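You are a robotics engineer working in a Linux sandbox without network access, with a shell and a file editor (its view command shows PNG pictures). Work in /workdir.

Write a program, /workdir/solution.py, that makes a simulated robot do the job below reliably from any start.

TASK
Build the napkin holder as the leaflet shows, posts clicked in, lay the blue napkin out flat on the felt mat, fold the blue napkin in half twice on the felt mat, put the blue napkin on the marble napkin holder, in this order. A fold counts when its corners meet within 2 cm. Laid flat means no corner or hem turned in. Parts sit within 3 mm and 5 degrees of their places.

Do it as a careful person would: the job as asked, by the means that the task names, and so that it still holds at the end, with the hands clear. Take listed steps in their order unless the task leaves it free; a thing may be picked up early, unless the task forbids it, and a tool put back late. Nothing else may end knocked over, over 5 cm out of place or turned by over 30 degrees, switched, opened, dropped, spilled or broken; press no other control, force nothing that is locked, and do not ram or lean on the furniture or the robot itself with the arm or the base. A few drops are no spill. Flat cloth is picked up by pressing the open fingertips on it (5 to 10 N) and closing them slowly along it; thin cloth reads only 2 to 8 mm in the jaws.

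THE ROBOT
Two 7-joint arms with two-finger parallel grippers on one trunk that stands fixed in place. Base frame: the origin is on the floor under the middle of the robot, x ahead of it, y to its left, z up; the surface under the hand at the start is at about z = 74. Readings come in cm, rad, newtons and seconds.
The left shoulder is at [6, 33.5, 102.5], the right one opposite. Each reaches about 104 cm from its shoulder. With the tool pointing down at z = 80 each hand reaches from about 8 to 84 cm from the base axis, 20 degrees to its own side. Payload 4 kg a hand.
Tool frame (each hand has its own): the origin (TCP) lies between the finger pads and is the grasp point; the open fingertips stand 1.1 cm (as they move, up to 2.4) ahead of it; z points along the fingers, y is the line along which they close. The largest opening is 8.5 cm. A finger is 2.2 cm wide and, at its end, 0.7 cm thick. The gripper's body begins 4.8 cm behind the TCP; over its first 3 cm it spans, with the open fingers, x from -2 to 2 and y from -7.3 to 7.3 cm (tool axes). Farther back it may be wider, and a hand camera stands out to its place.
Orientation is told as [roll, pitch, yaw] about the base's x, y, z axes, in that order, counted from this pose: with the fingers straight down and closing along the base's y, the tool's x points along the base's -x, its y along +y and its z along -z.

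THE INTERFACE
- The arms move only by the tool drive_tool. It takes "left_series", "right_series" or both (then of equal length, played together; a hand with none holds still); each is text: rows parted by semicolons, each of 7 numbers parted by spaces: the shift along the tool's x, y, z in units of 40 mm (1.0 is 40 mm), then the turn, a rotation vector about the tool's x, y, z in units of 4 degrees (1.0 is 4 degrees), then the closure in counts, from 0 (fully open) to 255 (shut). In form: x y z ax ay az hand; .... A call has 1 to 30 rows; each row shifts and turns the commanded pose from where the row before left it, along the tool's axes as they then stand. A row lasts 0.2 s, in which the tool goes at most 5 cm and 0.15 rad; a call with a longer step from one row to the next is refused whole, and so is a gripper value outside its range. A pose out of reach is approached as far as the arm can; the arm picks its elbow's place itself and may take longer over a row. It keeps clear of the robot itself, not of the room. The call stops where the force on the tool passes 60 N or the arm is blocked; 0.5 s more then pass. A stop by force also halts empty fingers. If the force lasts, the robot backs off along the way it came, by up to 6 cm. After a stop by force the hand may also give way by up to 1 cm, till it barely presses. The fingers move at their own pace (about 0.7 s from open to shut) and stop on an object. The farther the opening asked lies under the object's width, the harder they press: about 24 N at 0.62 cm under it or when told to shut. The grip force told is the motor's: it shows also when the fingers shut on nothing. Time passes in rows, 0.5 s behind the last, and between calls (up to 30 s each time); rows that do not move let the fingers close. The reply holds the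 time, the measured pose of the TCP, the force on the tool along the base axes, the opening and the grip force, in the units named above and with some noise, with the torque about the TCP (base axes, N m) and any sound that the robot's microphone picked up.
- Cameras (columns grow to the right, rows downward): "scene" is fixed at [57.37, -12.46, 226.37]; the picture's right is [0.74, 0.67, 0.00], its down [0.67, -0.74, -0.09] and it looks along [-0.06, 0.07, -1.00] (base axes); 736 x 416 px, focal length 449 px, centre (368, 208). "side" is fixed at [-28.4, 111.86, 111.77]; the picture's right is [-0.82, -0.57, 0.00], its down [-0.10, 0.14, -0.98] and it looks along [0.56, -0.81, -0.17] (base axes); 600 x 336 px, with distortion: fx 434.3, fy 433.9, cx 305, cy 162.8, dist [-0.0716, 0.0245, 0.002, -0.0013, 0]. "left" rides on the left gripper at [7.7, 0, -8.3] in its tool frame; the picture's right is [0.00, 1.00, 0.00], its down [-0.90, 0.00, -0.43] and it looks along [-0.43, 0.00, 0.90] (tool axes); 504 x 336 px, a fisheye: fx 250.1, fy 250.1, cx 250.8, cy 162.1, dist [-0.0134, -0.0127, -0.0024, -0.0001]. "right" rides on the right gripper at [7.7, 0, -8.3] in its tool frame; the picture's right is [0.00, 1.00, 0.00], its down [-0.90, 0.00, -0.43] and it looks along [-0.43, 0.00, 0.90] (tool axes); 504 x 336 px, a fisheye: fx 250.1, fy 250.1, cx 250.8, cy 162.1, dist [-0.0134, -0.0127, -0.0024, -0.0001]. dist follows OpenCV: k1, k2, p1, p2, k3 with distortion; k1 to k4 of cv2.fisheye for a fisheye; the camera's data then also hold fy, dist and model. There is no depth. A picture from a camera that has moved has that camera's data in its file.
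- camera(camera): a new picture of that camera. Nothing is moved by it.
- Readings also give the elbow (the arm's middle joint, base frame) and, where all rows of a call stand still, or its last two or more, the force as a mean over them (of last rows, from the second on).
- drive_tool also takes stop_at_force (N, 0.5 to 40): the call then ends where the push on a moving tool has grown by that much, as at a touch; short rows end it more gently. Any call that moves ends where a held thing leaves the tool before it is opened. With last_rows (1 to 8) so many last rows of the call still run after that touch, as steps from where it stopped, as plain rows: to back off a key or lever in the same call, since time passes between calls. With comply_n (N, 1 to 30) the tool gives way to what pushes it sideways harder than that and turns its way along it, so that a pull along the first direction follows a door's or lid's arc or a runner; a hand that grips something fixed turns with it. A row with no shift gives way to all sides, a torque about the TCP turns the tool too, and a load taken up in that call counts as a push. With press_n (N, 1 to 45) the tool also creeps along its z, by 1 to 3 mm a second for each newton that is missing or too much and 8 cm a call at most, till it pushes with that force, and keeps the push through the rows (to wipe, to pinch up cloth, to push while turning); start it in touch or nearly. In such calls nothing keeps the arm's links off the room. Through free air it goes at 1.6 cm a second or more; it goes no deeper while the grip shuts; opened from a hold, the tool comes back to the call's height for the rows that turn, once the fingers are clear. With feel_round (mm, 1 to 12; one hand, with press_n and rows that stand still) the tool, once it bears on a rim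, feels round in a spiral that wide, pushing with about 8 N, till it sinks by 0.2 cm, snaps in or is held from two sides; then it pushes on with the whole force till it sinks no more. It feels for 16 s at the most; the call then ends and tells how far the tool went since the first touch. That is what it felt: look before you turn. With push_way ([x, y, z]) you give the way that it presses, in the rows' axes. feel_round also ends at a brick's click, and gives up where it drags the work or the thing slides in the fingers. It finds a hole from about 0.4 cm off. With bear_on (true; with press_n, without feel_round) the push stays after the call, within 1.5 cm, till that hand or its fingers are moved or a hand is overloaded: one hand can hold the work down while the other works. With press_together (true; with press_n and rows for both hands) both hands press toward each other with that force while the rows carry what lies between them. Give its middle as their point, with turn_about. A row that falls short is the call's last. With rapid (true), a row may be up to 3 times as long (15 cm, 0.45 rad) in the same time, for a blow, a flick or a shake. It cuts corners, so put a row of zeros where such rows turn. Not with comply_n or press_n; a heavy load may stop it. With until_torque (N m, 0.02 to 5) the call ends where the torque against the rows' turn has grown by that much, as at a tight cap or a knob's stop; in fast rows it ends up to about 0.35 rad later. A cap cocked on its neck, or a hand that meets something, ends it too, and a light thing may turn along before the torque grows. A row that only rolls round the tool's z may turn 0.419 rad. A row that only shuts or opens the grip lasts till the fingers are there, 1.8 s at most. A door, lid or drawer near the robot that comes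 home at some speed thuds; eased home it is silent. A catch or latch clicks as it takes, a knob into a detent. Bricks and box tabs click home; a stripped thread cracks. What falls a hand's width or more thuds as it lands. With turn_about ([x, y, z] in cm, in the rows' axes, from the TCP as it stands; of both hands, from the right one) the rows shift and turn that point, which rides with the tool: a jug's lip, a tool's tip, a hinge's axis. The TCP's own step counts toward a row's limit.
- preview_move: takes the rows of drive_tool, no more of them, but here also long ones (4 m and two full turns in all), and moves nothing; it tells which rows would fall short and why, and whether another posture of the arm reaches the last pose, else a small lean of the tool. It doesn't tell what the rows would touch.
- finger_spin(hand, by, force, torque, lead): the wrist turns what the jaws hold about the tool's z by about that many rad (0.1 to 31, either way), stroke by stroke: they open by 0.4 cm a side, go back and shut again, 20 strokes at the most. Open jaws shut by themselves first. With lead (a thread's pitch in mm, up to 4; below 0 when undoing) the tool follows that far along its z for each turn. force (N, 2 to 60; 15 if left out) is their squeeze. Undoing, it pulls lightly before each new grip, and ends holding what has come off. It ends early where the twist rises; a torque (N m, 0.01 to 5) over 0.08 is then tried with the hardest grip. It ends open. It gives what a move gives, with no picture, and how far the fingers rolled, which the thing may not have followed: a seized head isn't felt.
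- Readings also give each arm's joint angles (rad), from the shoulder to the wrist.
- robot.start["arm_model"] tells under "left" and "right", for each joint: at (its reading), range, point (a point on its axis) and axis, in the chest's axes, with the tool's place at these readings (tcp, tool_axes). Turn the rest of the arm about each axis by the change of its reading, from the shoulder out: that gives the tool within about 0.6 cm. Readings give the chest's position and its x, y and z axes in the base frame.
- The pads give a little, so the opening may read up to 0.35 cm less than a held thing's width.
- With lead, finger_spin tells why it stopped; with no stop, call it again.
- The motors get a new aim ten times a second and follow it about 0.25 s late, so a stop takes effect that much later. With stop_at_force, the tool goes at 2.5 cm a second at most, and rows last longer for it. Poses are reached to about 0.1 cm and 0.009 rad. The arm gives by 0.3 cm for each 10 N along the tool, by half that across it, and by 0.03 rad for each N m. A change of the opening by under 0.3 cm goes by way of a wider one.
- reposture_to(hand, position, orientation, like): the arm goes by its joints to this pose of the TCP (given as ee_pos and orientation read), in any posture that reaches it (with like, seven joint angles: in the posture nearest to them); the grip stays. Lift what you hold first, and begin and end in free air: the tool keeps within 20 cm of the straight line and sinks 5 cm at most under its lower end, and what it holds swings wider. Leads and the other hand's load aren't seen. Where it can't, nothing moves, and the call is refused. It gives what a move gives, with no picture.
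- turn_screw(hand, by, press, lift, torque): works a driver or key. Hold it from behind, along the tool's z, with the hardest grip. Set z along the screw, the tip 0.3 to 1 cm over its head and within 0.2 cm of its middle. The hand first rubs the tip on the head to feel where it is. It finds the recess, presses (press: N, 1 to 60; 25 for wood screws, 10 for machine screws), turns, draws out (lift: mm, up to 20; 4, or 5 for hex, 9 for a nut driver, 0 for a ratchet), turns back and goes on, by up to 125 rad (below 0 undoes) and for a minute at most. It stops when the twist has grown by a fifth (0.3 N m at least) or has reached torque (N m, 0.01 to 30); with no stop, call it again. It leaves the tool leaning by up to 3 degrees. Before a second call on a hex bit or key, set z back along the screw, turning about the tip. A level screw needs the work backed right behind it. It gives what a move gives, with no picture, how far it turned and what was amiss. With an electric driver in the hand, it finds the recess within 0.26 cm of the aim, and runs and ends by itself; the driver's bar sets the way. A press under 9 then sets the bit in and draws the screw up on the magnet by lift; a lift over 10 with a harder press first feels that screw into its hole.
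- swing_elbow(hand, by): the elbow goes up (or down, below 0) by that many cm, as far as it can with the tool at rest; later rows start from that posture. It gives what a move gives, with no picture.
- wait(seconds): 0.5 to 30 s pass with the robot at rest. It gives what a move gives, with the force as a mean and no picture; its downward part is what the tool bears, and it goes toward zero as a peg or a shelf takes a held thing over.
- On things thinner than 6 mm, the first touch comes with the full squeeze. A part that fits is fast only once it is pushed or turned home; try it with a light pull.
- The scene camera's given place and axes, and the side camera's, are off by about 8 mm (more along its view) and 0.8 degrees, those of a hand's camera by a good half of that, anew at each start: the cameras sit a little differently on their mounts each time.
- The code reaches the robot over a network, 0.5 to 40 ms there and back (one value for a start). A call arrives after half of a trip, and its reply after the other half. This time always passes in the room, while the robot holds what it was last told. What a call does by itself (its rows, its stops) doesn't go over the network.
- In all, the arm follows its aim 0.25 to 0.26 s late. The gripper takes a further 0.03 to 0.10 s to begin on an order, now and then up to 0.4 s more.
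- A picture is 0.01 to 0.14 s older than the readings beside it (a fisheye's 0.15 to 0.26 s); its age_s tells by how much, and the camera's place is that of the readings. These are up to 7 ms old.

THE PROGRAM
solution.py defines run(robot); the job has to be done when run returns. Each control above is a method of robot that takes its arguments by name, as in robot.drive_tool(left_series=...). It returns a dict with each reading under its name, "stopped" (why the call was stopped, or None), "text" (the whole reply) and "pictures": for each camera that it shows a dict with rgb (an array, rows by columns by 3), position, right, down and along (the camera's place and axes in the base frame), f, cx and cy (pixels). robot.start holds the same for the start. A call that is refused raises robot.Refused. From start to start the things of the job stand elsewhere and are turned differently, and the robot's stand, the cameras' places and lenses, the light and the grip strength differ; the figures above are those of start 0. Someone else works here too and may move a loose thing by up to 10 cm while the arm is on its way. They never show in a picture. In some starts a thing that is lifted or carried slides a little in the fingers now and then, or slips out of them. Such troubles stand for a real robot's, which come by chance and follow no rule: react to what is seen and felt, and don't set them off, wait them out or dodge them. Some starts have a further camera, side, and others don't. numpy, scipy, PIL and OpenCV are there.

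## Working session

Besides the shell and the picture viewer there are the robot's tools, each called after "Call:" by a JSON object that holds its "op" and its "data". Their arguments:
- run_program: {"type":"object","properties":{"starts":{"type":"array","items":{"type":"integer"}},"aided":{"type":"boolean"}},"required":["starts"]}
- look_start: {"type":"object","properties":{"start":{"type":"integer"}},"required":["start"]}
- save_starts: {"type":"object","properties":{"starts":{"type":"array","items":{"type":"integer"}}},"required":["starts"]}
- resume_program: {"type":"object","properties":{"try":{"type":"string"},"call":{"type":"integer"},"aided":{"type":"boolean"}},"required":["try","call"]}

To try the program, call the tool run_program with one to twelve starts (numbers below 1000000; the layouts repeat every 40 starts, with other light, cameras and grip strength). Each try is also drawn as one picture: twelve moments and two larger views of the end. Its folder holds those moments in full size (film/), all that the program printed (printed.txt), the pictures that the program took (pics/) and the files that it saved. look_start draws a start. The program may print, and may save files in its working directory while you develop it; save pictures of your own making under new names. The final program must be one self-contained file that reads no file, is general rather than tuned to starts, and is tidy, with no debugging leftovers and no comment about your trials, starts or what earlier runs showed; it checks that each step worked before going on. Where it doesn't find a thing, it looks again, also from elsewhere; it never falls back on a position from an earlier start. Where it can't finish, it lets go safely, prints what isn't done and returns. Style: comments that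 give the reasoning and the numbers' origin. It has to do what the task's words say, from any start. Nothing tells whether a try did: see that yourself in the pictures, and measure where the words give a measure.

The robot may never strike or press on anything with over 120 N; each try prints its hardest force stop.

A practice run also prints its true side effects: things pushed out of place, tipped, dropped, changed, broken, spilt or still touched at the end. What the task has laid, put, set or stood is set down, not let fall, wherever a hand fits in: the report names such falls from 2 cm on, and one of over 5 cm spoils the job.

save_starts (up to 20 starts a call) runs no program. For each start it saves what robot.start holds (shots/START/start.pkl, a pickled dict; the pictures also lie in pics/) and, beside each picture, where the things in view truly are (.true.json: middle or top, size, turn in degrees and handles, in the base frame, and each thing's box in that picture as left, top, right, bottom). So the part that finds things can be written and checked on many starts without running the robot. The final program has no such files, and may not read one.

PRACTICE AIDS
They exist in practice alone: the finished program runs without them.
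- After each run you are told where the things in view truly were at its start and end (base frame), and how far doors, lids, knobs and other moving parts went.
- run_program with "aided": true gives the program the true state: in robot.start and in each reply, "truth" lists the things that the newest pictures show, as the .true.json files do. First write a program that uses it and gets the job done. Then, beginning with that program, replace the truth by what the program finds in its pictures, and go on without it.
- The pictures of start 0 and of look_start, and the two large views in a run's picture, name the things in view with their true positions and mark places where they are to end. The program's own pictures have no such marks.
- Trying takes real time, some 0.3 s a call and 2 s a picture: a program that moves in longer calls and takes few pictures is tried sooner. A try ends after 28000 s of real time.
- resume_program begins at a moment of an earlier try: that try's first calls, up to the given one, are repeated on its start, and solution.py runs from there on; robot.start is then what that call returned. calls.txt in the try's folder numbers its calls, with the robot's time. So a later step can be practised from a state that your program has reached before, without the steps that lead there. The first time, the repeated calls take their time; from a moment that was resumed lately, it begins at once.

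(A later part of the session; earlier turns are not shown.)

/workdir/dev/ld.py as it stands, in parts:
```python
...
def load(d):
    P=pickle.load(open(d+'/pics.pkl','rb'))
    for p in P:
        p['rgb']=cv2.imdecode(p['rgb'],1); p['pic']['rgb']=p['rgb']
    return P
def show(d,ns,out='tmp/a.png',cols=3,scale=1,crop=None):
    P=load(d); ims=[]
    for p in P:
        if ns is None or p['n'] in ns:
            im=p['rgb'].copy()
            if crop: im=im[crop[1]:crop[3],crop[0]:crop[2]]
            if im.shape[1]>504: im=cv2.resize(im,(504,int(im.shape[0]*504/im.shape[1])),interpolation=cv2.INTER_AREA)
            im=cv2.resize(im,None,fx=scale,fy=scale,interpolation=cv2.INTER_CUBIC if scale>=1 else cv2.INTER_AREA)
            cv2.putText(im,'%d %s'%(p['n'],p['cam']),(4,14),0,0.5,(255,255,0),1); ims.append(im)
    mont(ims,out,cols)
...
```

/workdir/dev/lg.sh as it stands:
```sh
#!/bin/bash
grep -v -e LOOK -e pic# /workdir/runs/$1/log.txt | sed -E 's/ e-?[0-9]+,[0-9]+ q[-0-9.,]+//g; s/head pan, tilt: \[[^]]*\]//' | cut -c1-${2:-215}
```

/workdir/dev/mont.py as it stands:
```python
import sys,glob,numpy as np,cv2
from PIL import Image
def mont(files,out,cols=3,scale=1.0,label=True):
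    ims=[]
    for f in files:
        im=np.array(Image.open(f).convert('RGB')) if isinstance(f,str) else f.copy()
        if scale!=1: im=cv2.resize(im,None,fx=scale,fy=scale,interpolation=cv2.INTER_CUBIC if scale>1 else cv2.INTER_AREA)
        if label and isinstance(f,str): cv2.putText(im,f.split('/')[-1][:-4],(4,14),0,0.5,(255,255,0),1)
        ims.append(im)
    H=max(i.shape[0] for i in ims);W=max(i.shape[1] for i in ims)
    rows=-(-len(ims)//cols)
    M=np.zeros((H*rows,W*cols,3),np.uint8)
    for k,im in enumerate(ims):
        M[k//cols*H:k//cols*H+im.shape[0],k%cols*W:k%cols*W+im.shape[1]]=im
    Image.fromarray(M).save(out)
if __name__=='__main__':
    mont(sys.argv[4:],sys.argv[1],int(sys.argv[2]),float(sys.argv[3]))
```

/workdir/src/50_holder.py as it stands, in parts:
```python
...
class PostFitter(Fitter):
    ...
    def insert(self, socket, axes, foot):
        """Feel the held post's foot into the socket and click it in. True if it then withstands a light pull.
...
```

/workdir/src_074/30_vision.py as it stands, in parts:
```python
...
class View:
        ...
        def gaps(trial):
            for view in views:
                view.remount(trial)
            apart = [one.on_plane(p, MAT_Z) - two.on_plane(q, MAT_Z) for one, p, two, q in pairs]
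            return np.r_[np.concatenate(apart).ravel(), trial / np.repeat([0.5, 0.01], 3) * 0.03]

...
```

Call:
{"op": "run_program", "data": {"starts": [0,1,3,4,6,7,8,9,10,13,14,15], "aided": true}}

```text
start 0: the program ran to its end; ended at 1103 s after 708 calls; force stops 0; side effects: none; picture: runs/082_start0/film.png
truly, at the start (base frame, cm): brass rail middle [53.5, -14.9, 75.0], turned -4.0 degrees; brass rail middle [48.0, -5.3, 75.0], turned 11.0 degrees; brass post middle [70.0, -22.7, 78.3], turned 89.0 degrees; brass post middle [69.9, -28.2, 78.3], turned 89.0 degrees; brass post middle [69.8, -33.7, 78.3], turned 89.0 degrees; brass post middle [69.7, -39.2, 78.3], turned 89.0 degrees; blue napkin middle [52.0, 38.9, 76.4], its own corners [[44.2, 41.0, 74.7], [50.4, 28.2, 74.6], [50.4, 40.1, 80.2], [48.5, 51.8, 74.1]], 20% lying open; felt mat top [52.8, 2.0, 74.5], turned -90.0 degrees; marble napkin holder top [48.5, -35.0, 75.5], turned -90.0 degrees; napkin holder middle [48.5, -35.0, 75.4], turned -90.0 degrees; post block middle [69.9, -30.9, 74.8], turned -1.0 degrees; napkin holder leaflet middle [84.1, -31.0, 87.3], turned -90.0 degrees
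truly, at the end (base frame, cm): brass rail middle [48.4, -46.6, 82.3], turned 0.0 degrees; brass rail middle [48.5, -23.2, 82.3], turned 0.0 degrees; brass post middle [36.8, -46.7, 79.5], turned 23.0 degrees; brass post middle [36.8, -23.3, 79.5], turned 45.0 degrees; brass post middle [60.2, -23.3, 79.5], turned -135.0 degrees; brass post middle [60.2, -46.7, 79.5], turned 89.0 degrees; blue napkin middle [55.2, 2.4, 74.8], its own corners [[37.6, 21.0, 74.8], [38.8, -14.5, 76.1], [71.9, -15.5, 74.7], [69.4, 19.4, 74.6]], 90% lying open; felt mat top [52.8, 2.0, 74.5], turned -90.0 degrees; marble napkin holder top [48.5, -35.0, 75.5], turned -90.0 degrees; napkin holder middle [48.5, -35.0, 75.4], turned -90.0 degrees
time up

start 1: the program ran to its end; ended at 1101 s after 721 calls; force stops 0; side effects: none; picture: runs/082_start1/film.png
truly, at the start (base frame, cm): brass rail middle [63.0, -22.7, 75.0], turned -171.0 degrees; brass rail middle [56.7, -2.1, 75.0], turned -150.0 degrees; brass post middle [78.1, -34.2, 78.3], turned 89.0 degrees; brass post middle [78.0, -39.7, 78.3], turned 89.0 degrees; brass post middle [77.9, -45.2, 78.3], turned 89.0 degrees; brass post middle [77.9, -50.7, 78.3], turned 89.0 degrees; blue napkin middle [71.1, 32.0, 75.9], its own corners [[64.8, 30.7, 74.3], [72.5, 20.6, 74.2], [68.6, 38.1, 77.1], [67.8, 43.5, 74.1]], 19% lying open; felt mat top [62.8, -3.0, 74.5], turned -90.0 degrees; marble napkin holder top [58.5, -40.0, 75.5], turned -90.0 degrees; napkin holder middle [58.5, -40.0, 75.4], turned -90.0 degrees; post block middle [78.0, -42.4, 74.8], turned -1.0 degrees; napkin holder leaflet middle [92.9, -33.1, 87.3], turned -93.0 degrees
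truly, at the end (base frame, cm): brass rail middle [58.6, -51.7, 82.3], turned 180.0 degrees; brass rail middle [58.5, -28.3, 82.3], turned 180.0 degrees; brass post middle [46.8, -51.7, 79.5], turned 23.0 degrees; brass post middle [46.8, -28.3, 79.5], turned 24.0 degrees; brass post middle [70.2, -28.3, 79.5], turned 89.0 degrees; brass post middle [70.2, -51.7, 79.5], turned 89.0 degrees; blue napkin middle [61.8, -3.0, 74.6], its own corners [[43.3, -21.0, 74.6], [79.8, -21.4, 74.6], [80.0, 14.6, 74.8], [43.6, 15.4, 74.6]], 99% lying open; felt mat top [62.8, -3.0, 74.5], turned -90.0 degrees; marble napkin holder top [58.5, -40.0, 75.5], turned -90.0 degrees; napkin holder middle [58.5, -40.0, 75.4], turned -90.0 degrees; post block middle [77.9, -42.5, 74.8], turned -1.0 degrees
time up

start 3: the program ran to its end; ended at 1101 s after 690 calls; force stops 0; side effects: nh napkin is still touched; picture: runs/082_start3/film.png
truly, at the start (base frame, cm): brass rail middle [42.4, 4.8, 75.0], turned 21.0 degrees; brass rail middle [46.8, -6.3, 75.0], turned 9.0 degrees; brass post middle [65.0, -24.4, 78.3], turned 93.0 degrees; brass post middle [65.2, -29.9, 78.3], turned 93.0 degrees; brass post middle [65.4, -35.4, 78.3], turned 93.0 degrees; brass post middle [65.7, -40.9, 78.3], turned 93.0 degrees; blue napkin middle [44.2, 38.3, 76.4], its own corners [[38.2, 38.1, 74.5], [45.7, 27.9, 74.2], [41.2, 33.4, 80.0], [39.7, 52.3, 74.1]], 17% lying open; felt mat top [47.8, 2.0, 74.5], turned -90.0 degrees; marble napkin holder top [43.5, -35.0, 75.5], turned -90.0 degrees; napkin holder middle [43.5, -35.0, 75.4], turned -90.0 degrees; post block middle [65.3, -32.6, 74.8], turned 3.0 degrees; napkin holder leaflet middle [79.1, -31.0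, 87.3], turned -90.0 degrees
truly, at the end (base frame, cm): brass rail middle [43.6, -23.3, 82.3], turned 0.0 degrees; brass rail middle [43.4, -46.7, 82.3], turned 0.0 degrees; brass post middle [31.8, -46.7, 79.5], turned 28.0 degrees; brass post middle [31.8, -23.3, 79.5], turned 28.0 degrees; brass post middle [55.2, -23.3, 79.5], turned 93.0 degrees; brass post middle [55.2, -46.7, 79.5], turned 93.0 degrees; blue napkin middle [48.5, 3.0, 74.7], its own corners [[67.2, 20.9, 74.5], [31.0, 21.3, 75.7], [30.4, -15.3, 74.6], [66.8, -15.3, 74.6]], 98% lying open; felt mat top [47.8, 2.0, 74.5], turned -90.0 degrees; marble napkin holder top [43.5, -35.0, 75.5], turned -90.0 degrees; post block middle [65.1, -32.8, 74.8], turned 3.0 degrees; napkin holder leaflet middle [79.1, -31.0, 87.3], turned -90.0 degrees; napkin holder middle [43.5, -35.0, 75.4], turned -90.0 degrees
time up

start 4: the program ran to its end; ended at 1102 s after 707 calls; force stops 0; side effects: none; picture: runs/082_start4/film.png
truly, at the start (base frame, cm): brass rail middle [57.3, -23.8, 75.0], turned 2.0 degrees; brass rail middle [57.3, -14.6, 75.0], turned 161.0 degrees; brass post middle [74.6, -33.6, 78.3], turned 79.0 degrees; brass post middle [73.6, -39.0, 78.3], turned 79.0 degrees; brass post middle [72.6, -44.4, 78.3], turned 79.0 degrees; brass post middle [71.5, -49.8, 78.3], turned 79.0 degrees; blue napkin middle [63.5, 27.9, 76.2], its own corners [[55.0, 27.9, 74.2], [63.0, 17.1, 74.2], [60.7, 24.8, 78.6], [60.0, 41.9, 74.1]], 19% lying open; felt mat top [57.8, -8.0, 74.5], turned -90.0 degrees; marble napkin holder top [53.5, -45.0, 75.5], turned -90.0 degrees; napkin holder middle [53.5, -45.0, 75.4], turned -90.0 degrees; post block middle [73.1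, -41.7, 74.8], turned -11.0 degrees; napkin holder leaflet middle [89.1, -41.0, 87.3], turned -90.0 degrees
truly, at the end (base frame, cm): brass rail middle [53.5, -56.7, 82.3], turned 0.0 degrees; brass rail middle [53.5, -33.3, 82.3], turned -180.0 degrees; brass post middle [41.8, -56.7, 79.5], turned 15.0 degrees; brass post middle [41.8, -33.3, 79.5], turned 16.0 degrees; brass post middle [65.2, -33.3, 79.5], turned 80.0 degrees; brass post middle [65.2, -56.7, 79.5], turned 81.0 degrees; blue napkin middle [51.9, 2.8, 74.8], its own corners [[43.4, 11.5, 74.6], [42.9, 11.2, 74.6], [43.3, 11.8, 74.7], [44.1, 9.0, 76.7]], 26% lying open; felt mat top [57.8, -8.0, 74.5], turned -90.0 degrees; marble napkin holder top [53.5, -45.0, 75.5], turned -90.0 degrees; napkin holder middle [53.5, -45.0, 75.4], turned -90.0 degrees
time up

start 6: the program ran to its end; ended at 915 s after 579 calls; force stops 0; side effects: none; picture: runs/082_start6/film.png
truly, at the start (base frame, cm): brass rail middle [43.4, -24.2, 75.0], turned -1.0 degrees; brass rail middle [42.9, -9.9, 75.0], turned -50.0 degrees; brass post middle [65.9, -36.2, 78.3], turned 89.0 degrees; brass post middle [65.8, -41.7, 78.3], turned 89.0 degrees; brass post middle [65.7, -47.2, 78.3], turned 89.0 degrees; brass post middle [65.6, -52.7, 78.3], turned 89.0 degrees; blue napkin middle [51.4, 28.9, 76.0], its own corners [[43.2, 29.2, 74.5], [53.3, 18.9, 74.1], [56.5, 37.4, 75.0], [44.7, 38.9, 74.1]], 20% lying open; felt mat top [47.8, -8.0, 74.5], turned -90.0 degrees; marble napkin holder top [43.5, -45.0, 75.5], turned -90.0 degrees; napkin holder middle [43.5, -45.0, 75.4], turned -90.0 degrees; post block middle [65.7, -44.4, 74.8], turned -1.0 degrees; napkin holder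 leaflet middle [79.1, -41.0, 87.3], turned -90.0 degrees
truly, at the end (base frame, cm): brass rail middle [43.6, -56.7, 82.3], turned 0.0 degrees; brass rail middle [43.6, -33.3, 82.3], turned 0.0 degrees; brass post middle [31.8, -56.7, 79.5], turned 22.0 degrees; brass post middle [31.8, -33.3, 79.5], turned 23.0 degrees; brass post middle [55.2, -33.3, 79.5], turned 89.0 degrees; brass post middle [55.2, -56.7, 79.5], turned 89.0 degrees; blue napkin middle [42.3, -45.1, 76.1], its own corners [[32.7, -51.1, 75.9], [32.6, -51.5, 76.0], [33.5, -53.9, 76.1], [33.3, -51.4, 75.8]], 25% lying open; felt mat top [47.8, -8.0, 74.5], turned -90.0 degrees; marble napkin holder top [43.5, -45.0, 75.5], turned -90.0 degrees; napkin holder middle [43.5, -45.0, 75.4], turned -90.0 degrees; brass band middle [46.0, 64.0, 74.6], turned -90.0 degrees; short barrel middle [57.0, 64.0, 75.4], turned -90.0 degrees; ring burr middle [45.0, 73.0, 74.7], turned -90.0 degrees
All steps are done.

start 7: the program ran to its end; ended at 1102 s after 714 calls; force stops 0; side effects: none; picture: runs/082_start7/film.png
truly, at the start (base frame, cm): brass rail middle [52.3, -26.9, 75.0], turned -178.0 degrees; brass rail middle [62.4, -19.3, 75.0], turned 175.0 degrees; brass post middle [71.0, -38.6, 78.3], turned 93.0 degrees; brass post middle [71.2, -44.1, 78.3], turned 93.0 degrees; brass post middle [71.5, -49.6, 78.3], turned 93.0 degrees; brass post middle [71.7, -55.1, 78.3], turned 93.0 degrees; blue napkin middle [54.4, 21.0, 76.2], its own corners [[47.3, 24.0, 74.1], [53.2, 10.8, 74.1], [52.0, 20.9, 79.4], [53.6, 32.8, 74.1]], 17% lying open; felt mat top [57.8, -13.0, 74.5], turned -90.0 degrees; marble napkin holder top [53.5, -50.0, 75.5], turned -90.0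 degrees; napkin holder middle [53.5, -50.0, 75.4], turned -90.0 degrees
truly, at the end (base frame, cm): brass rail middle [53.5, -61.8, 82.3], turned -180.0 degrees; brass rail middle [53.5, -38.3, 82.3], turned -180.0 degrees; brass post middle [41.8, -61.7, 79.5], turned 27.0 degrees; brass post middle [41.8, -38.3, 79.5], turned 27.0 degrees; brass post middle [65.2, -38.3, 79.5], turned 92.0 degrees; brass post middle [65.2, -61.7, 79.5], turned 92.0 degrees; blue napkin middle [54.5, -13.2, 74.8], its own corners [[72.4, 4.9, 74.6], [37.7, 4.6, 74.6], [38.5, -31.0, 74.6], [72.2, -31.5, 74.6]], 90% lying open; felt mat top [57.8, -13.0, 74.5], turned -90.0 degrees; marble napkin holder top [53.5, -50.0, 75.5], turned -90.0 degrees; napkin holder middle [53.5, -50.0, 75.4], turned -90.0 degrees
time up

start 8: the program ran to its end; ended at 1103 s after 708 calls; force stops 0; side effects: nh napkin is still touched; picture: runs/082_start8/film.png
truly, at the start (base frame, cm): brass rail middle [52.6, -2.5, 75.0], turned 12.0 degrees; brass rail middle [56.8, -17.2, 75.0], turned -20.0 degrees; brass post middle [67.8, -34.0, 78.3], turned 86.0 degrees; brass post middle [67.4, -39.5, 78.3], turned 86.0 degrees; brass post middle [67.1, -45.0, 78.3], turned 86.0 degrees; brass post middle [66.8, -50.5, 78.3], turned 86.0 degrees; blue napkin middle [61.5, 29.7, 76.1], its own corners [[52.9, 30.5, 74.1], [60.0, 18.9, 74.2], [66.3, 38.6, 74.5], [57.4, 39.7, 74.1]], 22% lying open; felt mat top [52.8, -3.0, 74.5], turned -90.0 degrees; marble napkin holder top [48.5, -40.0, 75.5], turned -90.0 degrees; napkin holder middle [48.5, -40.0, 75.4], turned -90.0 degrees; post block middle [67.3, -42.2, 74.8], turned -4.0 degrees; napkin holder leaflet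 middle [83.3, -35.9, 87.3], turned -92.0 degrees
truly, at the end (base frame, cm): brass rail middle [48.5, -28.2, 82.3], turned 0.0 degrees; brass rail middle [48.5, -51.7, 82.3], turned 0.0 degrees; brass post middle [36.8, -51.7, 79.5], turned 21.0 degrees; brass post middle [36.8, -28.3, 79.5], turned 14.0 degrees; brass post middle [60.2, -28.3, 79.5], turned -136.0 degrees; brass post middle [60.2, -51.7, 79.5], turned 81.0 degrees; blue napkin middle [49.0, 10.3, 75.0], its own corners [[39.1, -11.0, 74.5], [64.6, 7.5, 75.5], [40.4, 32.4, 74.4], [65.0, 11.7, 74.6]], 44% lying open; felt mat top [52.8, -3.0, 74.5], turned -90.0 degrees; marble napkin holder top [48.5, -40.0, 75.5], turned -90.0 degrees; napkin holder middle [48.5, -40.0, 75.4], turned -90.0 degrees; brass band middle [51.0, 69.0, 74.6], turned -90.0 degrees; post block middle [67.0, -42.3, 74.8], turned -4.0 degrees; short barrel middle [62.0, 69.0, 75.4], turned -90.0 degrees
time up

start 9: the program ran to its end; ended at 412 s after 318 calls; force stops 0; side effects: nh post4 on the floor; picture: runs/082_start9/film.png
truly, at the start (base frame, cm): brass rail middle [48.5, -28.2, 75.0], turned -3.0 degrees; brass rail middle [46.5, -16.7, 75.0], turned 146.0 degrees; brass post middle [67.6, -37.7, 78.3], turned 93.0 degrees; brass post middle [67.9, -43.2, 78.3], turned 93.0 degrees; brass post middle [68.2, -48.7, 78.3], turned 93.0 degrees; brass post middle [68.5, -54.2, 78.3], turned 93.0 degrees; blue napkin middle [53.1, 22.3, 76.4], its own corners [[45.7, 23.0, 74.2], [51.2, 11.6, 74.1], [48.1, 22.0, 78.6], [52.6, 36.0, 74.1]], 18% lying open; felt mat top [52.8, -13.0, 74.5], turned -90.0 degrees; marble napkin holder top [48.5, -50.0, 75.5], turned -90.0 degrees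; napkin holder middle [48.5, -50.0, 75.4], turned -90.0 degrees
truly, at the end (base frame, cm): brass rail middle [48.5, -28.2, 75.0], turned -3.0 degrees; brass rail middle [46.5, -16.7, 75.0], turned 146.0 degrees; brass post middle [36.8, -61.7, 79.5], turned 28.0 degrees; brass post middle [36.8, -38.3, 79.5], turned 28.0 degrees; brass post middle [60.2, -38.3, 79.5], turned 92.0 degrees; brass post middle [56.7, -66.2, 0.7], turned -69.0 degrees; blue napkin middle [53.1, 22.3, 76.4], its own corners [[45.7, 23.0, 74.2], [51.2, 11.6, 74.1], [48.1, 22.0, 78.6], [52.6, 36.0, 74.1]], 18% lying open; felt mat top [52.8, -13.0, 74.5], turned -90.0 degrees; marble napkin holder top [48.5, -50.0, 75.5], turned -90.0 degrees; brass band middle [51.0, 59.0, 74.6], turned -90.0 degrees; napkin holder middle [48.5, -50.0, 75.4], turned -90.0 degrees; ring burr middle [50.0, 68.0, 74.7], turned -90.0 degrees; short barrel middle [62.0, 59.0, 75.4], turned -90.0 degrees; shaft guide middle [58.0, 68.0, 74.4], turned -90.0 degrees
Stopped: a post is not clicked in
Not done: build the holder, lay the napkin flat, fold it once, fold it twice, put it on the holder

start 10: the program ran to its end; ended at 1103 s after 719 calls; force stops 0; side effects: none; picture: runs/082_start10/film.png
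truly, at the start (base frame, cm): brass rail middle [54.5, -15.4, 75.0], turned -167.0 degrees; brass rail middle [47.3, -2.5, 75.0], turned 169.0 degrees; brass post middle [66.3, -35.1, 78.3], turned 93.0 degrees; brass post middle [66.5, -40.6, 78.3], turned 93.0 degrees; brass post middle [66.8, -46.1, 78.3], turned 93.0 degrees; brass post middle [67.1, -51.5, 78.3], turned 93.0 degrees; blue napkin middle [55.6, 31.6, 76.6], its own corners [[47.2, 33.3, 74.2], [53.1, 20.4, 74.5], [50.4, 27.6, 77.7], [56.3, 43.7, 74.1]], 18% lying open; felt mat top [52.8, -3.0, 74.5], turned -90.0 degrees; marble napkin holder top [48.5, -40.0, 75.5], turned -90.0 degrees; napkin holder middle [48.5, -40.0, 75.4], turned -90.0 degrees; post block middle [66.7, -43.3, 74.8], turned 3.0 degrees; napkin holder leaflet middle [84.5, -34.9, 87.3], turned -88.0 degrees
truly, at the end (base frame, cm): brass rail middle [48.4, -51.7, 82.3], turned -180.0 degrees; brass rail middle [48.6, -28.3, 82.3], turned -180.0 degrees; brass post middle [36.8, -51.7, 79.5], turned 15.0 degrees; brass post middle [36.8, -28.3, 79.5], turned 48.0 degrees; brass post middle [60.2, -28.3, 79.5], turned 76.0 degrees; brass post middle [60.2, -51.7, 79.5], turned 76.0 degrees; blue napkin middle [51.9, -2.8, 74.7], its own corners [[70.4, 15.3, 74.6], [69.8, -21.2, 74.6], [33.4, -20.2, 74.6], [33.7, 15.7, 74.6]], 98% lying open; felt mat top [52.8, -3.0, 74.5], turned -90.0 degrees; marble napkin holder top [48.5, -40.0, 75.5], turned -90.0 degrees; napkin holder leaflet middle [84.5, -34.9, 87.3], turned -88.0 degrees; post block middle [63.5, -43.8, 74.8], turned 0.0 degrees; napkin holder middle [48.5, -40.0, 75.4], turned -90.0 degrees
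time up

start 13: the program ran to its end; ended at 1102 s after 722 calls; force stops 0; side effects: none; picture: runs/082_start13/film.png
truly, at the start (base frame, cm): brass rail middle [63.2, -19.0, 75.0], turned -12.0 degrees; brass rail middle [60.0, -27.9, 75.0], turned -168.0 degrees; brass post middle [72.1, -37.5, 78.3], turned 94.0 degrees; brass post middle [72.4, -43.0, 78.3], turned 94.0 degrees; brass post middle [72.8, -48.5, 78.3], turned 94.0 degrees; brass post middle [73.1, -54.0, 78.3], turned 94.0 degrees; blue napkin middle [60.3, 20.6, 76.1], its own corners [[52.2, 19.8, 74.3], [62.4, 10.1, 74.2], [63.7, 29.8, 75.2], [56.5, 33.0, 74.1]], 19% lying open; felt mat top [57.8, -13.0, 74.5], turned -90.0 degrees; marble napkin holder top [53.5, -50.0, 75.5], turned -90.0 degrees; napkin holder middle [53.5, -50.0, 75.4], turned -90.0 degrees
truly, at the end (base frame, cm): brass rail middle [56.3, -35.7, 82.3], turned 0.0 degrees; brass rail middle [56.2, -59.3, 82.3], turned -180.0 degrees; brass post middle [44.5, -59.2, 79.5], turned -105.0 degrees; brass post middle [44.5, -35.8, 79.5], turned 29.0 degrees; brass post middle [67.9, -35.8, 79.5], turned 93.0 degrees; brass post middle [67.9, -59.2, 79.5], turned 94.0 degrees; blue napkin middle [55.3, -13.6, 74.7], its own corners [[74.7, 3.2, 74.6], [38.3, 5.4, 74.7], [38.0, -30.5, 74.6], [71.5, -33.2, 74.6]], 94% lying open; felt mat top [57.8, -13.0, 74.5], turned -90.0 degrees; marble napkin holder top [56.2, -47.5, 75.5], turned -90.0 degrees; post block middle [72.6, -45.7, 74.8], turned 3.0 degrees; napkin holder leaflet middle [88.8, -45.2, 87.3], turned -89.0 degrees; napkin holder middle [56.2, -47.5, 75.4], turned -90.0 degrees
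time up

start 14: the program ran to its end; ended at 1101 s after 728 calls; force stops 0; side effects: none; picture: runs/082_start14/film.png
truly, at the start (base frame, cm): brass rail middle [54.2, -16.3, 75.0], turned -180.0 degrees; brass rail middle [53.5, -25.3, 75.0], turned -177.0 degrees; brass post middle [70.0, -32.2, 78.3], turned 85.0 degrees; brass post middle [69.4, -37.7, 78.3], turned 85.0 degrees; brass post middle [68.9, -43.2, 78.3], turned 85.0 degrees; brass post middle [68.4, -48.6, 78.3], turned 85.0 degrees; blue napkin middle [49.6, 28.5, 76.1], its own corners [[41.6, 30.9, 74.1], [46.2, 17.7, 75.1], [57.8, 34.0, 74.6], [52.5, 41.1, 74.1]], 20% lying open; felt mat top [52.8, -8.0, 74.5], turned -90.0 degrees; marble napkin holder top [48.5, -45.0, 75.5], turned -90.0 degrees; napkin holder middle [48.5, -45.0, 75.4], turned -90.0 degrees; post block middle [69.2, -40.4, 74.8], turned -5.0 degrees
truly, at the end (base frame, cm): brass rail middle [82.5, -21.8, 74.8], turned 14.0 degrees; brass rail middle [74.9, -21.8, 75.0], turned 21.0 degrees; brass post middle [36.8, -56.7, 79.6], turned 43.0 degrees; brass post middle [36.8, -33.3, 79.6], turned 16.0 degrees; brass post middle [60.2, -33.3, 79.5], turned 85.0 degrees; brass post middle [60.2, -56.7, 79.5], turned 80.0 degrees; blue napkin middle [49.6, 28.5, 76.1], its own corners [[41.6, 30.9, 74.1], [46.2, 17.7, 75.1], [57.8, 34.0, 74.6], [52.5, 41.1, 74.1]], 20% lying open; felt mat top [52.8, -8.0, 74.5], turned -90.0 degrees; marble napkin holder top [48.5, -45.0, 75.5], turned -90.0 degrees; brass band middle [51.0, 64.0, 74.6], turned -90.0 degrees; short barrel middle [62.0, 64.0, 75.4], turned -90.0 degrees; ring burr middle [50.0, 73.0, 74.7], turned -90.0 degrees
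time up

start 15: the program ran to its end; ended at 1107 s after 677 calls; force stops 0; side effects: nh napkin is still touched; picture: runs/082_start15/film.png
truly, at the start (base frame, cm): brass rail middle [50.8, -19.1, 75.0], turned 3.0 degrees; brass rail middle [54.7, -10.0, 75.0], turned 13.0 degrees; brass post middle [70.5, -27.2, 78.3], turned 81.0 degrees; brass post middle [69.7, -32.7, 78.3], turned 81.0 degrees; brass post middle [68.8, -38.1, 78.3], turned 81.0 degrees; brass post middle [68.0, -43.5, 78.3], turned 81.0 degrees; blue napkin middle [57.6, 32.2, 76.0], its own corners [[50.0, 33.7, 75.5], [54.3, 21.9, 74.2], [57.6, 33.1, 79.1], [58.6, 44.2, 74.3]], 20% lying open; felt mat top [52.8, -3.0, 74.5], turned -90.0 degrees; marble napkin holder top [48.5, -40.0, 75.5], turned -90.0 degrees; napkin holder middle [48.5, -40.0, 75.4], turned -90.0 degrees; post block middle [69.3, -35.4, 74.8], turned -9.0 degrees; napkin holder leaflet middle [84.4, -34.7, 87.3], turned -90.0 degrees
truly, at the end (base frame, cm): brass rail middle [48.4, -51.7, 82.3], turned 0.0 degrees; brass rail middle [48.6, -28.2, 82.3], turned 0.0 degrees; brass post middle [36.8, -51.7, 79.5], turned 16.0 degrees; brass post middle [36.8, -28.3, 79.5], turned 16.0 degrees; brass post middle [60.2, -28.3, 79.5], turned 81.0 degrees; brass post middle [60.2, -51.7, 79.5], turned 81.0 degrees; blue napkin middle [51.8, -3.4, 74.8], its own corners [[36.7, -15.4, 74.6], [69.3, -15.3, 74.7], [70.1, 13.9, 74.6], [36.6, 13.8, 74.6]], 82% lying open; felt mat top [52.8, -3.0, 74.5], turned -90.0 degrees; marble napkin holder top [48.5, -40.0, 75.5], turned -90.0 degrees; napkin holder middle [48.5, -40.0, 75.4], turned -90.0 degrees; post block middle [69.5,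 -35.3, 74.8], turned -9.0 degrees
time up
```

```bash
cd /workdir; cat > dev/sum.py <<'P'
import sys,re,glob
for d in sorted(glob.glob('runs/%s_start*'%sys.argv[1]),key=lambda d:int(d.split('start')[-1])):
    out=[]; clock=0
    for l in open(d+'/log.txt'):
        m=re.match(r'\d+ ([\d.]+) \((\d+)\)',l)
        if m: clock,real=float(m[1]),m[2]
        w=l.split()
        if not l.startswith('## '): continue
        if w[1] in('BUILT','FLAT','END','TIMEUP'): out.append('%s@%d'%(w[1],clock))
        elif w[1]=='SINGLE': out.append('s')
        elif w[1]=='APEX': out.append('A')
        elif w[1]=='VARIANT': out.append('v'+w[2])
        elif w[1]=='SMOOTH': out.append('sm')
        elif w[1]=='CURL': out.append('curl'+re.search(r'\] (\[.*?\]|None) T',l)[1])
        elif w[1]=='FLAT?': out.append('(%s d%s)'%(w[2][1:],w[5][:3]) if float(w[2])>0.75 else '.')
        elif w[1]=='FOLDED?':
            g=re.search(r'gaps(\[.*\])',l); g=eval(g[1]) if g else [0]*6; m=re.search(r'\[(.*?)\] (\S+) (\S+) (\d+)',l); big=eval(m[1])[1]>30
            out.append('F%d[%s a%s d%s e%s gap %.1f]'%(2-big,m[1],m[2],m[3],m[4],g[1] if big else g[-1]))
        elif w[1] in('REFUSED','Traceback'): out.append(w[1])
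    print(d.split('start')[-1],' '.join(out),'real',real)
P
python dev/sum.py 082
```

```text
0 BUILT@466 . s A v0 (.97 d1.4) sm (.97 d1.1) sm (.98 d1.1) sm (.98 d0.9) sm (.99 d0.2) FLAT@699 F1[18.65, 37.9 a1.01 d1.88 e0 gap 2.2] F2[20.32, 28.69 a1.54 d1.47 e877 gap 21.2] . s s s A v1 . v0 (.91 d2.4) v1 TIMEUP@1102 real 2462
1 BUILT@302 . s A v0 (.97 d0.6) sm (.97 d0.2) (.97 d0.2) FLAT@475 F1[18.72, 36.39 a0.98 d1.33 e0 gap 0.5] F1[19.95, 35.5 a1.75 d2.72 e741 gap 2.3] . s A v1 (.87 d1.7) sm (.91 d0.8) sm (.93 d1.4) sm (.93 d0.9) sm (.95 d1.3) v0 (.91 d0.8) sm (.92 d0.6) sm (.92 d0.7) sm (.94 d0.6) sm (.95 d1.5) v1 (.91 d0.9) sm (.91 d0.5) sm (.95 d1.5) sm (.96 d1.0) sm (.96 d1.0) v0 (.95 d1.7) sm (.96 d1.3) sm TIMEUP@1101 real 2225
3 BUILT@307 . s s A v1 (.90 d0.2) sm (.95 d0.2) sm (.98 d0.3) FLAT@554 F1[18.43, 36.75 a0.98 d1.99 e0 gap 0.6] F2[20.84, 27.15 a1.43 d2.63 e1015 gap 25.1] . s A v0 (.85 d1.3) v1 (.86 d2.4) v0 (.90 d1.3) sm (.90 d1.3) sm (.88 d1.0) v1 (.88 d1.6) v0 (.88 d0.0) v1 (.87 d2.2) sm (.91 d2.7) sm TIMEUP@1100 real 2577
4 BUILT@383 . s s s A . v1 . s A v0 (.95 d2.2) sm (.96 d2.1) sm (.97 d1.3) sm (.97 d1.3) sm (.97 d1.3) v1 (.89 d1.6) sm (.97 d1.5) sm (.98 d1.0) sm (.98 d0.9) sm (.99 d0.0) FLAT@1003 F1[18.55, 37.08 a1.00 d1.77 e0 gap 0.6] F2[18.78, 19.1 a1.03 d0.74 e42 gap 3.5] . TIMEUP@1102 real 2463
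6 BUILT@310 . s s A v1 (.78 d2.3) v0 . v1 (.87 d2.0) sm (.94 d1.6) sm (.96 d2.3) sm (.97 d0.0) sm (.99 d0.2) FLAT@751 F1[18.59, 37.06 a1.00 d2.03 e0 gap 0.6] F2[19.0, 18.67 a1.03 d0.68 e0 gap 1.4] REFUSED F2[19.19, 18.38 a1.01 d0.98 e0 gap 2.9] END@914 real 2222
7 BUILT@309 . s s A v0 (.93 d3.3) v1 (.90 d2.2) sm (.96 d1.4) sm (.97 d1.1) sm (.97 d0.8) (.98 d1.0) v0 (.95 d1.6) sm (.95 d1.6) sm (.96 d1.0) sm (.97 d1.0) sm (.96 d1.0) v1 (.90 d2.2) sm (.95 d2.0) sm (.97 d1.3) sm (.97 d1.3) sm (.97 d1.1) v0 (.95 d1.5) sm (.96 d1.4) sm (.96 d1.0) sm (.96 d1.1) sm (.96 d1.0) v1 TIMEUP@1102 real 2191
8 BUILT@472 . s A v1 (.82 d0.0) v0 (.90 d0.8) sm (.95 d0.3) sm (.94 d0.1) sm (.97 d0.1) sm (.97 d0.2) v1 (.90 d1.3) sm (.93 d1.4) sm (.96 d0.9) sm (.97 d0.8) (.97 d0.8) curl[101] FLAT@917 F1[18.62, 37.08 a1.00 d2.12 e0 gap 0.4] F2[20.24, 29.36 a1.52 d1.38 e878 gap 22.6] . s s TIMEUP@1102 real 2289
9 END@412 real 508
10 BUILT@449 . . s s s A v1 (.86 d1.2) v0 (.90 d2.1) sm (.94 d1.9) sm (.95 d1.4) sm (.95 d0.2) sm (.97 d0.0) v1 (.87 d1.1) sm (.91 d0.8) sm (.92 d1.1) sm (.95 d0.6) sm (.94 d0.8) v0 (.91 d1.1) sm (.95 d1.3) sm (.96 d1.4) sm TIMEUP@1103 real 2076
13 BUILT@380 . s s A v0 (.95 d1.8) sm (.96 d1.8) sm (.97 d1.2) sm (.97 d1.2) sm (.98 d1.2) v1 (.88 d2.9) v0 (.95 d1.9) sm (.95 d1.9) sm (.97 d1.2) sm (.97 d1.0) sm (.97 d1.2) v1 (.90 d3.3) v0 (.96 d1.4) sm (.97 d1.4) sm (.98 d1.1) sm (.98 d1.1) sm (.98 d1.1) v1 (.92 d1.9) sm TIMEUP@1101 real 2023
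14 TIMEUP@1100 real 1273
15 BUILT@303 . s A v1 (.91 d0.1) sm (.96 d0.2) sm (.99 d0.1) FLAT@490 F1[18.45, 37.15 a0.99 d1.56 e0 gap 0.6] F2[20.64, 29.9 a1.55 d1.68 e47 gap 17.1] . s s s A v0 . v1 . s A v0 (.80 d2.3) v1 (.82 d1.5) v0 (.84 d2.5) TIMEUP@1107 real 2780
```

```bash
cd /workdir; for s in 0 3 8 15 1 4 6; do echo "== $s"; awk '/^## FOLDED/{c++} c==1' runs/082_start$s/log.txt | grep -E "^## (PINNED|SHUT|DOWN2)" | sed -E 's/ gaps.*//' | cut -c4-120; done; awk '/^## FOLDED/{c++} c==1' runs/082_start3/log.txt | grep -E "^[0-9]+ [0-9]" | sed -n 5,14p | sed -E 's/ e-?[0-9]+,[0-9]+ q[-0-9.,]+//g' | cut -c1-230; python - <<'P'
import sys; sys.path.insert(0,'dev')
from ld import *
ims=[]
for s in (0,3,8,15,1,4):
    d='runs/082_start%d'%s; L=open(d+'/log.txt').read().split('\n'); P={p['n']:p for p in load(d)}; row=[]
    for tag in ('SHUT','DOWN2'):
        i=[i for i,l in enumerate(L) if l.startswith('## '+tag)][0]; row.append([int(l.split()[0]) for l in L[i-3:i] if 'pic#' in l][0])
    row.append(int([l for l in L if l.startswith('## FOLDED')][1].split()[2]))
    for n in row:
        im=cv2.resize(P[n]['rgb'][:300,40:460],None,fx=.68,fy=.68,interpolation=cv2.INTER_AREA); cv2.putText(im,'%d:%d'%(s,n),(4,14),0,0.5,(255,255,0),1); ims.append(im)
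mont(ims,'tmp/a.png',6)
P
```

```text
== 0
PINNED T[[42.9, -15.3, 74.6], [43.9, 21.5, 74.6], [45.3, 22.9, 74.6], [42.8, -12.7, 75.7]] 0.51
SHUT 0.13 0.20 T[[44.3, -14.1, 74.7], [43.7, 21.3, 74.6], [45.2, 22.8, 74.6], [43.4, -13.0, 74.8]] 0.43
DOWN2 526 T[[44.1, -1.0, 82.4], [43.5, 20.7, 74.6], [44.9, 22.2, 74.6], [48.0, 2.9, 75.9]] 0.35
== 3
PINNED T[[43.6, 21.8, 74.6], [44.0, 21.8, 74.9], [42.9, -13.9, 74.7], [43.1, -15.0, 74.6]] 0.5
SHUT 0.34 0.24 T[[43.5, 21.7, 74.6], [44.0, 21.7, 74.9], [43.0, -13.5, 75.0], [43.7, -13.1, 76.0]] 0.42
DOWN2 398 T[[43.5, 21.7, 74.6], [44.0, 21.7, 74.9], [42.8, -0.7, 83.6], [43.7, -1.0, 84.3]] 0.34
== 8
PINNED T[[42.9, -19.8, 74.6], [42.7, -18.6, 74.6], [43.8, 17.0, 74.7], [43.9, 16.7, 74.6]] 0.5
SHUT 0.17 0.23 T[[44.0, -18.7, 75.7], [43.5, -17.8, 76.0], [43.8, 17.0, 74.7], [43.9, 16.7, 74.6]] 0.42
DOWN2 643 T[[43.3, -6.4, 83.8], [43.6, -6.0, 84.3], [43.7, 16.6, 74.7], [43.8, 16.2, 74.6]] 0.36
== 15
PINNED T[[42.9, -19.0, 74.7], [43.3, -19.8, 74.6], [43.4, 17.0, 74.6], [43.4, 16.8, 75.2]] 0.49
SHUT 0.22 0.21 T[[43.3, -18.4, 75.7], [43.7, -18.2, 75.9], [43.2, 16.8, 74.6], [43.3, 16.5, 75.2]] 0.41
DOWN2 377 T[[43.1, -5.5, 84.0], [43.6, -6.2, 84.2], [43.1, 16.3, 74.6], [43.2, 16.1, 75.2]] 0.34
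== 1
PINNED T[[47.3, -18.0, 74.7], [48.2, -19.5, 74.6], [47.8, 17.1, 74.6], [47.9, 16.9, 74.7]] 0.49
SHUT 0.18 0.19 T[[47.6, -17.9, 75.0], [49.5, -17.0, 74.6], [47.7, 17.1, 74.6], [47.9, 16.9, 74.7]] 0.4
DOWN2 363 T[[47.6, -10.1, 81.7], [49.8, -9.9, 81.0], [47.7, 16.9, 74.6], [47.8, 16.6, 74.7]] 0.37
== 4
PINNED T[[43.4, 11.6, 74.6], [42.9, 11.3, 74.6], [43.6, -24.9, 74.6], [43.5, -24.8, 74.6]] 0.5
SHUT 0.20 0.21 T[[43.4, 11.6, 74.6], [42.9, 11.3, 74.6], [44.4, -24.2, 76.0], [45.8, -23.8, 74.6]] 0.4
DOWN2 685 T[[43.4, 11.5, 74.6], [42.9, 11.2, 74.6], [42.9, 10.4, 76.4], [45.4, 7.2, 76.8]] 0.25
== 6
PINNED T[[43.5, 11.4, 75.0], [43.4, -24.2, 74.7], [43.8, -25.1, 74.6], [43.9, 11.1, 74.9]] 0.5
SHUT 0.18 0.20 T[[43.5, 11.4, 75.0], [44.0, -23.4, 76.0], [44.9, -24.3, 75.7], [43.9, 11.1, 74.9]] 0.42
DOWN2 520 T[[43.4, 11.3, 74.9], [43.5, 10.2, 76.3], [43.3, 8.8, 76.8], [43.8, 10.9, 74.8]] 0.26
389 597.5 (1116) drive {'stop_at_force': 2} | L [46.47, -15.22, 77.13] [2.2, 20.3, -155.0] F[-0.7, -0.5, 0.1] o4.87/0 stopped in row 3 (left hand): FORCE
390 598.6 (1121) drive {'press_n': 2} | L [46.12, -14.4, 77.1] [2.3, 20.3, -155.0] F[0.2, -0.8, 3.6] o4.87/0 
391 600.0 (1125) drive {'press_n': 5.5, 'bear_on': True} | L [46.13, -14.35, 77.02] [2.0, 20.2, -155.0] F[-1.6, -0.1, 6.0] o5.02/1 
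393 604.1 (1143) drive  | R [53.54, -3.09, 84.93] [0.2, -5.1, 178.9] F[-0.6, -2.4, -1.5] o0.24/9 
394 606.9 (1154) drive  | L [45.23, -12.1, 77.42] [2.2, 20.3, -155.2] F[1.1, -0.5, 2.2] o0.34/20 
398 611.6 (1176) drive  | L [45.4, -0.31, 85.64] [4.1, 19.1, -161.6] F[3.3, 0.0, -0.7] o0.21/17 | R [59.98, 0.09, 85.96] [1.1, -4.2, 163.0] F[-3.5, -0.5, 0.7] o0.24/9 left hand out of reach, approached as far as the arm can: row 9
402 613.4 (1185) drive  | L [45.2, 2.52, 86.43] [4.0, 19.0, -161.9] F[-0.2, -0.2, -0.3] o2.07/0 
403 615.6 (1193) drive  | L [45.33, 2.56, 88.76] [4.0, 19.0, -161.9] F[0.8, 0.6, 0.5] o2.07/0 left hand out of reach, approached as far as the arm can: row 2 (row 2: the arm would meet the other arm; short by 2.2 cm and 0.0 rad)
404 617.2 (1197) drive  | R [62.55, 0.02, 86.11] [1.0, -3.9, 163.0] F[0.5, 0.4, -0.3] o2.03/0 
405 618.3 (1198) drive  | R [62.61, -0.02, 93.15] [1.1, -4.0, 162.9] F[-0.2, -0.6, -1.0] o2.03/0 
```

View /workdir/tmp/a.png

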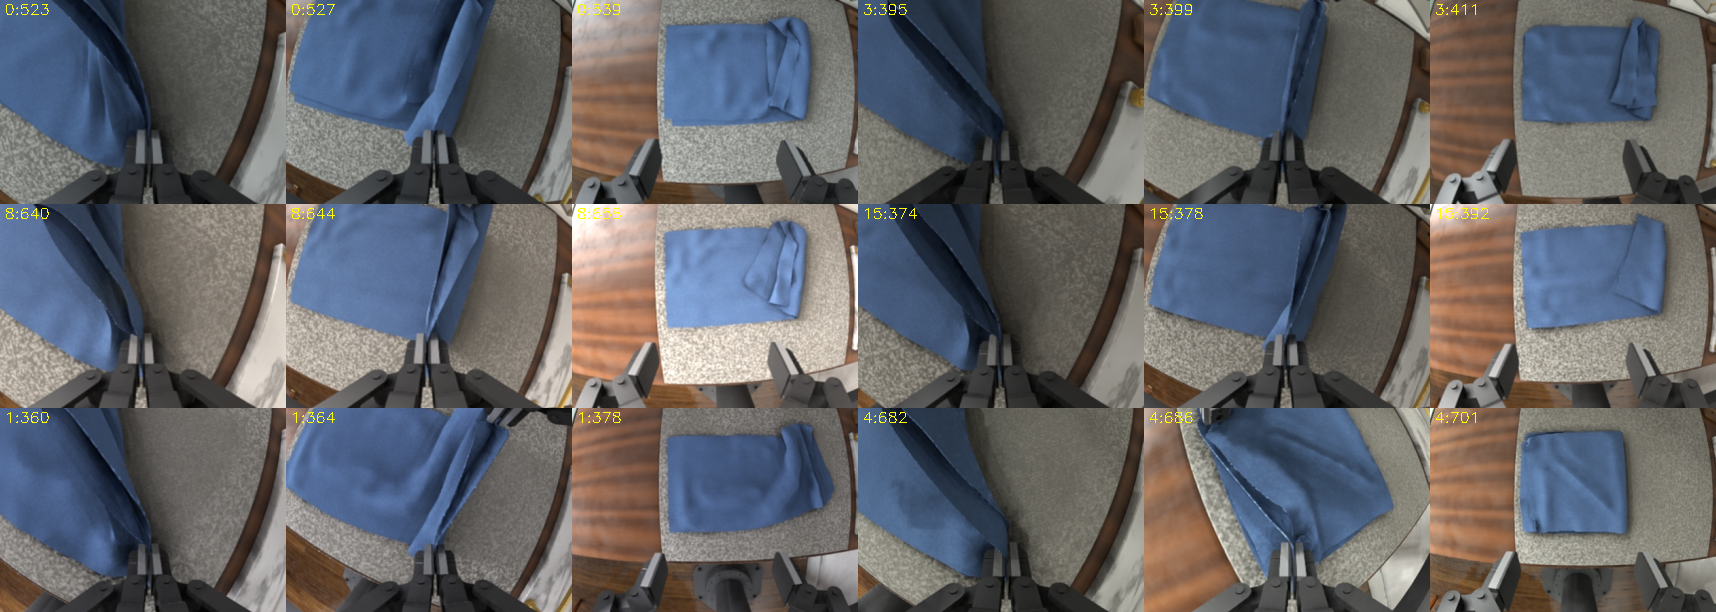

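```bash
cd /workdir; for s in 082_start0 082_start3 082_start8 082_start15 082_start1 082_start4 082_start6 074_start2 074_start5 074_start12 081_start11; do grep -B4 -m1 "^## DOWN2" runs/$s/log.txt | head -1 | sed -E 's/ F\[[^]]*\] o[0-9./]+//g; s/^[0-9]+ [0-9.]+ \([0-9]+\) drive//; s/out of reach, approached as far as the arm can//' | cut -c1-250; done; grep -h "would meet" runs/082_start*/log.txt | sed -E 's/.*(left|right) hand out/\1/; s/row [0-9]+//g; s/short by.*//' | sort | uniq -c | sort -rn | head -5; grep -B8 -m1 "^## SHUT" runs/082_start3/log.txt | grep -E "^[0-9]+ [0-9]" | cut -c1-150
```

```text
  | L [45.63, -0.08, 85.87] [3.7, 18.6, -164.4] e7,135 q0.8,-0.4,0.6,-0.7 | R [60.2, -0.35, 85.93] [1.1, -4.6, 160.5] e-10,125 q0.5,-0.5,1.4,-0.6 left hand : row 9 (row 9: the arm would meet the other arm; short by 1.0 cm and 0.035 rad)
  | L [45.4, -0.31, 85.64] [4.1, 19.1, -161.6] e5,134 q0.9,-0.5,0.6,-0.7 | R [59.98, 0.09, 85.96] [1.1, -4.2, 163.0] e-10,125 q0.5,-0.5,1.4,-0.6 left hand : row 9 (row 9: the arm would meet the other arm; short by 1.0 cm and 0.035 rad)
  | L [45.35, -5.19, 85.54] [3.8, 19.0, -162.3] e-5,121 q1.4,-1.1,1.1,-0.4 | R [59.45, -4.91, 85.89] [1.3, -5.1, 162.3] e-11,126 q0.6,-0.5,1.4,-0.5 left hand : row 9 (row 9: the arm would meet the other arm; short by 1.0 cm and 0.035 rad)
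  | L [45.51, -5.44, 85.68] [4.0, 19.1, -160.8] e-2,125 q1.3,-0.9,0.9,-0.5 | R [59.46, -4.93, 85.84] [1.6, -4.3, 163.6] e-11,127 q0.5,-0.4,1.3,-0.5 left hand : row 9 (row 9: the arm would meet the other arm; short by 1.0 cm and 0.035 rad)
  | L [50.08, -9.72, 83.85] [0.9, 19.9, -154.8] e-7,116 q1.4,-1.0,1.2,-0.7 | R [63.96, -9.52, 84.82] [0.1, -5.4, 179.8] e-17,125 q0.3,-0.3,1.4,-0.2 left hand : row 6 (row 6: the arm would meet the other arm; short by 1.2 cm and 0.0 rad)
  | L [44.89, 10.34, 78.18] [26.2, 28.4, 166.8] e29,134 q-0.1,0.8,-0.6,-0.7 | R [58.55, 10.38, 78.59] [-0.2, 0.0, 90.9] e-3,117 q0.7,-0.6,1.3,-2.0 head pan, tilt: [-0.122, 0.929]
  | L [45.13, 10.09, 77.82] [25.9, 28.4, 166.4] e40,131 q-0.6,0.3,-0.4,-0.0 | R [58.82, 10.27, 78.29] [-0.1, 0.3, 90.2] e-2,117 q0.8,-0.7,1.4,-2.0 
  | L [48.81, 14.61, 77.8] [26.3, 18.0, -171.8] e42,132 q-0.6,-0.3,-0.2,0.2 | R [63.0, 14.36, 78.65] [-7.5, -6.8, 90.2] e-3,117 q0.7,-0.7,1.2,-2.0 
  | L [44.44, 14.97, 77.87] [26.6, 18.1, -171.3] e28,136 q0.0,0.8,-0.5,-1.1 | R [58.78, 15.17, 78.73] [-4.0, -3.3, 90.2] e-3,118 q0.5,-0.5,1.2,-2.1 
  | L [48.99, 10.14, 77.95] [26.2, 18.1, -171.6] e7,128 q0.9,-1.9,1.0,1.3 | R [62.9, 9.59, 78.51] [-3.9, -2.9, 89.9] e-5,117 q0.6,-0.6,1.2,-2.0 
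  | L [46.23, 15.5, 78.11] [25.7, 28.9, 163.9] e37,133 q-0.2,1.1,-0.5,-0.7 | R [59.4, 15.15, 78.83] [-3.5, -3.4, 88.5] e-3,117 q0.5,-0.5,1.3,-2.1 
     14 left of reach, approached as far as the arm can:  (: the arm would meet the other arm; 
      2 right of reach, approached as far as the arm can:  (: the arm would meet the other arm; 
      1 left of reach, approached as far as the arm can:  (: the arm would meet the robot's body; 
391 600.0 (1125) drive {'press_n': 5.5, 'bear_on': True} | L [46.13, -14.35, 77.02] [2.0, 20.2, -155.0] F[-1.6, -0.1, 6.0] o5.02/1 e3,126 q0.0,0.5,0.9
393 604.1 (1143) drive  | R [53.54, -3.09, 84.93] [0.2, -5.1, 178.9] F[-0.6, -2.4, -1.5] o0.24/9 e-11,130 q0.5,-0.4,1.2,-0.3 
394 606.9 (1154) drive  | L [45.23, -12.1, 77.42] [2.2, 20.3, -155.2] F[1.1, -0.5, 2.2] o0.34/20 e4,128 q0.0,0.5,0.8,-1.8 
```

```bash
cd /workdir; ls runs/082_start3/film | head -20; python - <<'P'
import sys; sys.path.insert(0,'dev')
from ld import *
ims=[]
for s,ns in ((3,(400,401)),(1,(365,366))):
    for p in load('runs/082_start%d'%s):
        if p['n'] in ns:
            im=p['rgb']
            if p['cam']=='scene': im=cv2.resize(im[60:396,130:634][40:264,60:396],(504,336),interpolation=cv2.INTER_CUBIC)
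            ims.append(im)
mont(ims,'tmp/a.png',4)
P
```

```text
00_0s.png
01_50s.png
02_94s.png
03_151s.png
04_238s.png
05_374s.png
06_549s.png
07_612s.png
08_731s.png
09_844s.png
10_994s.png
11_1101s.png
```

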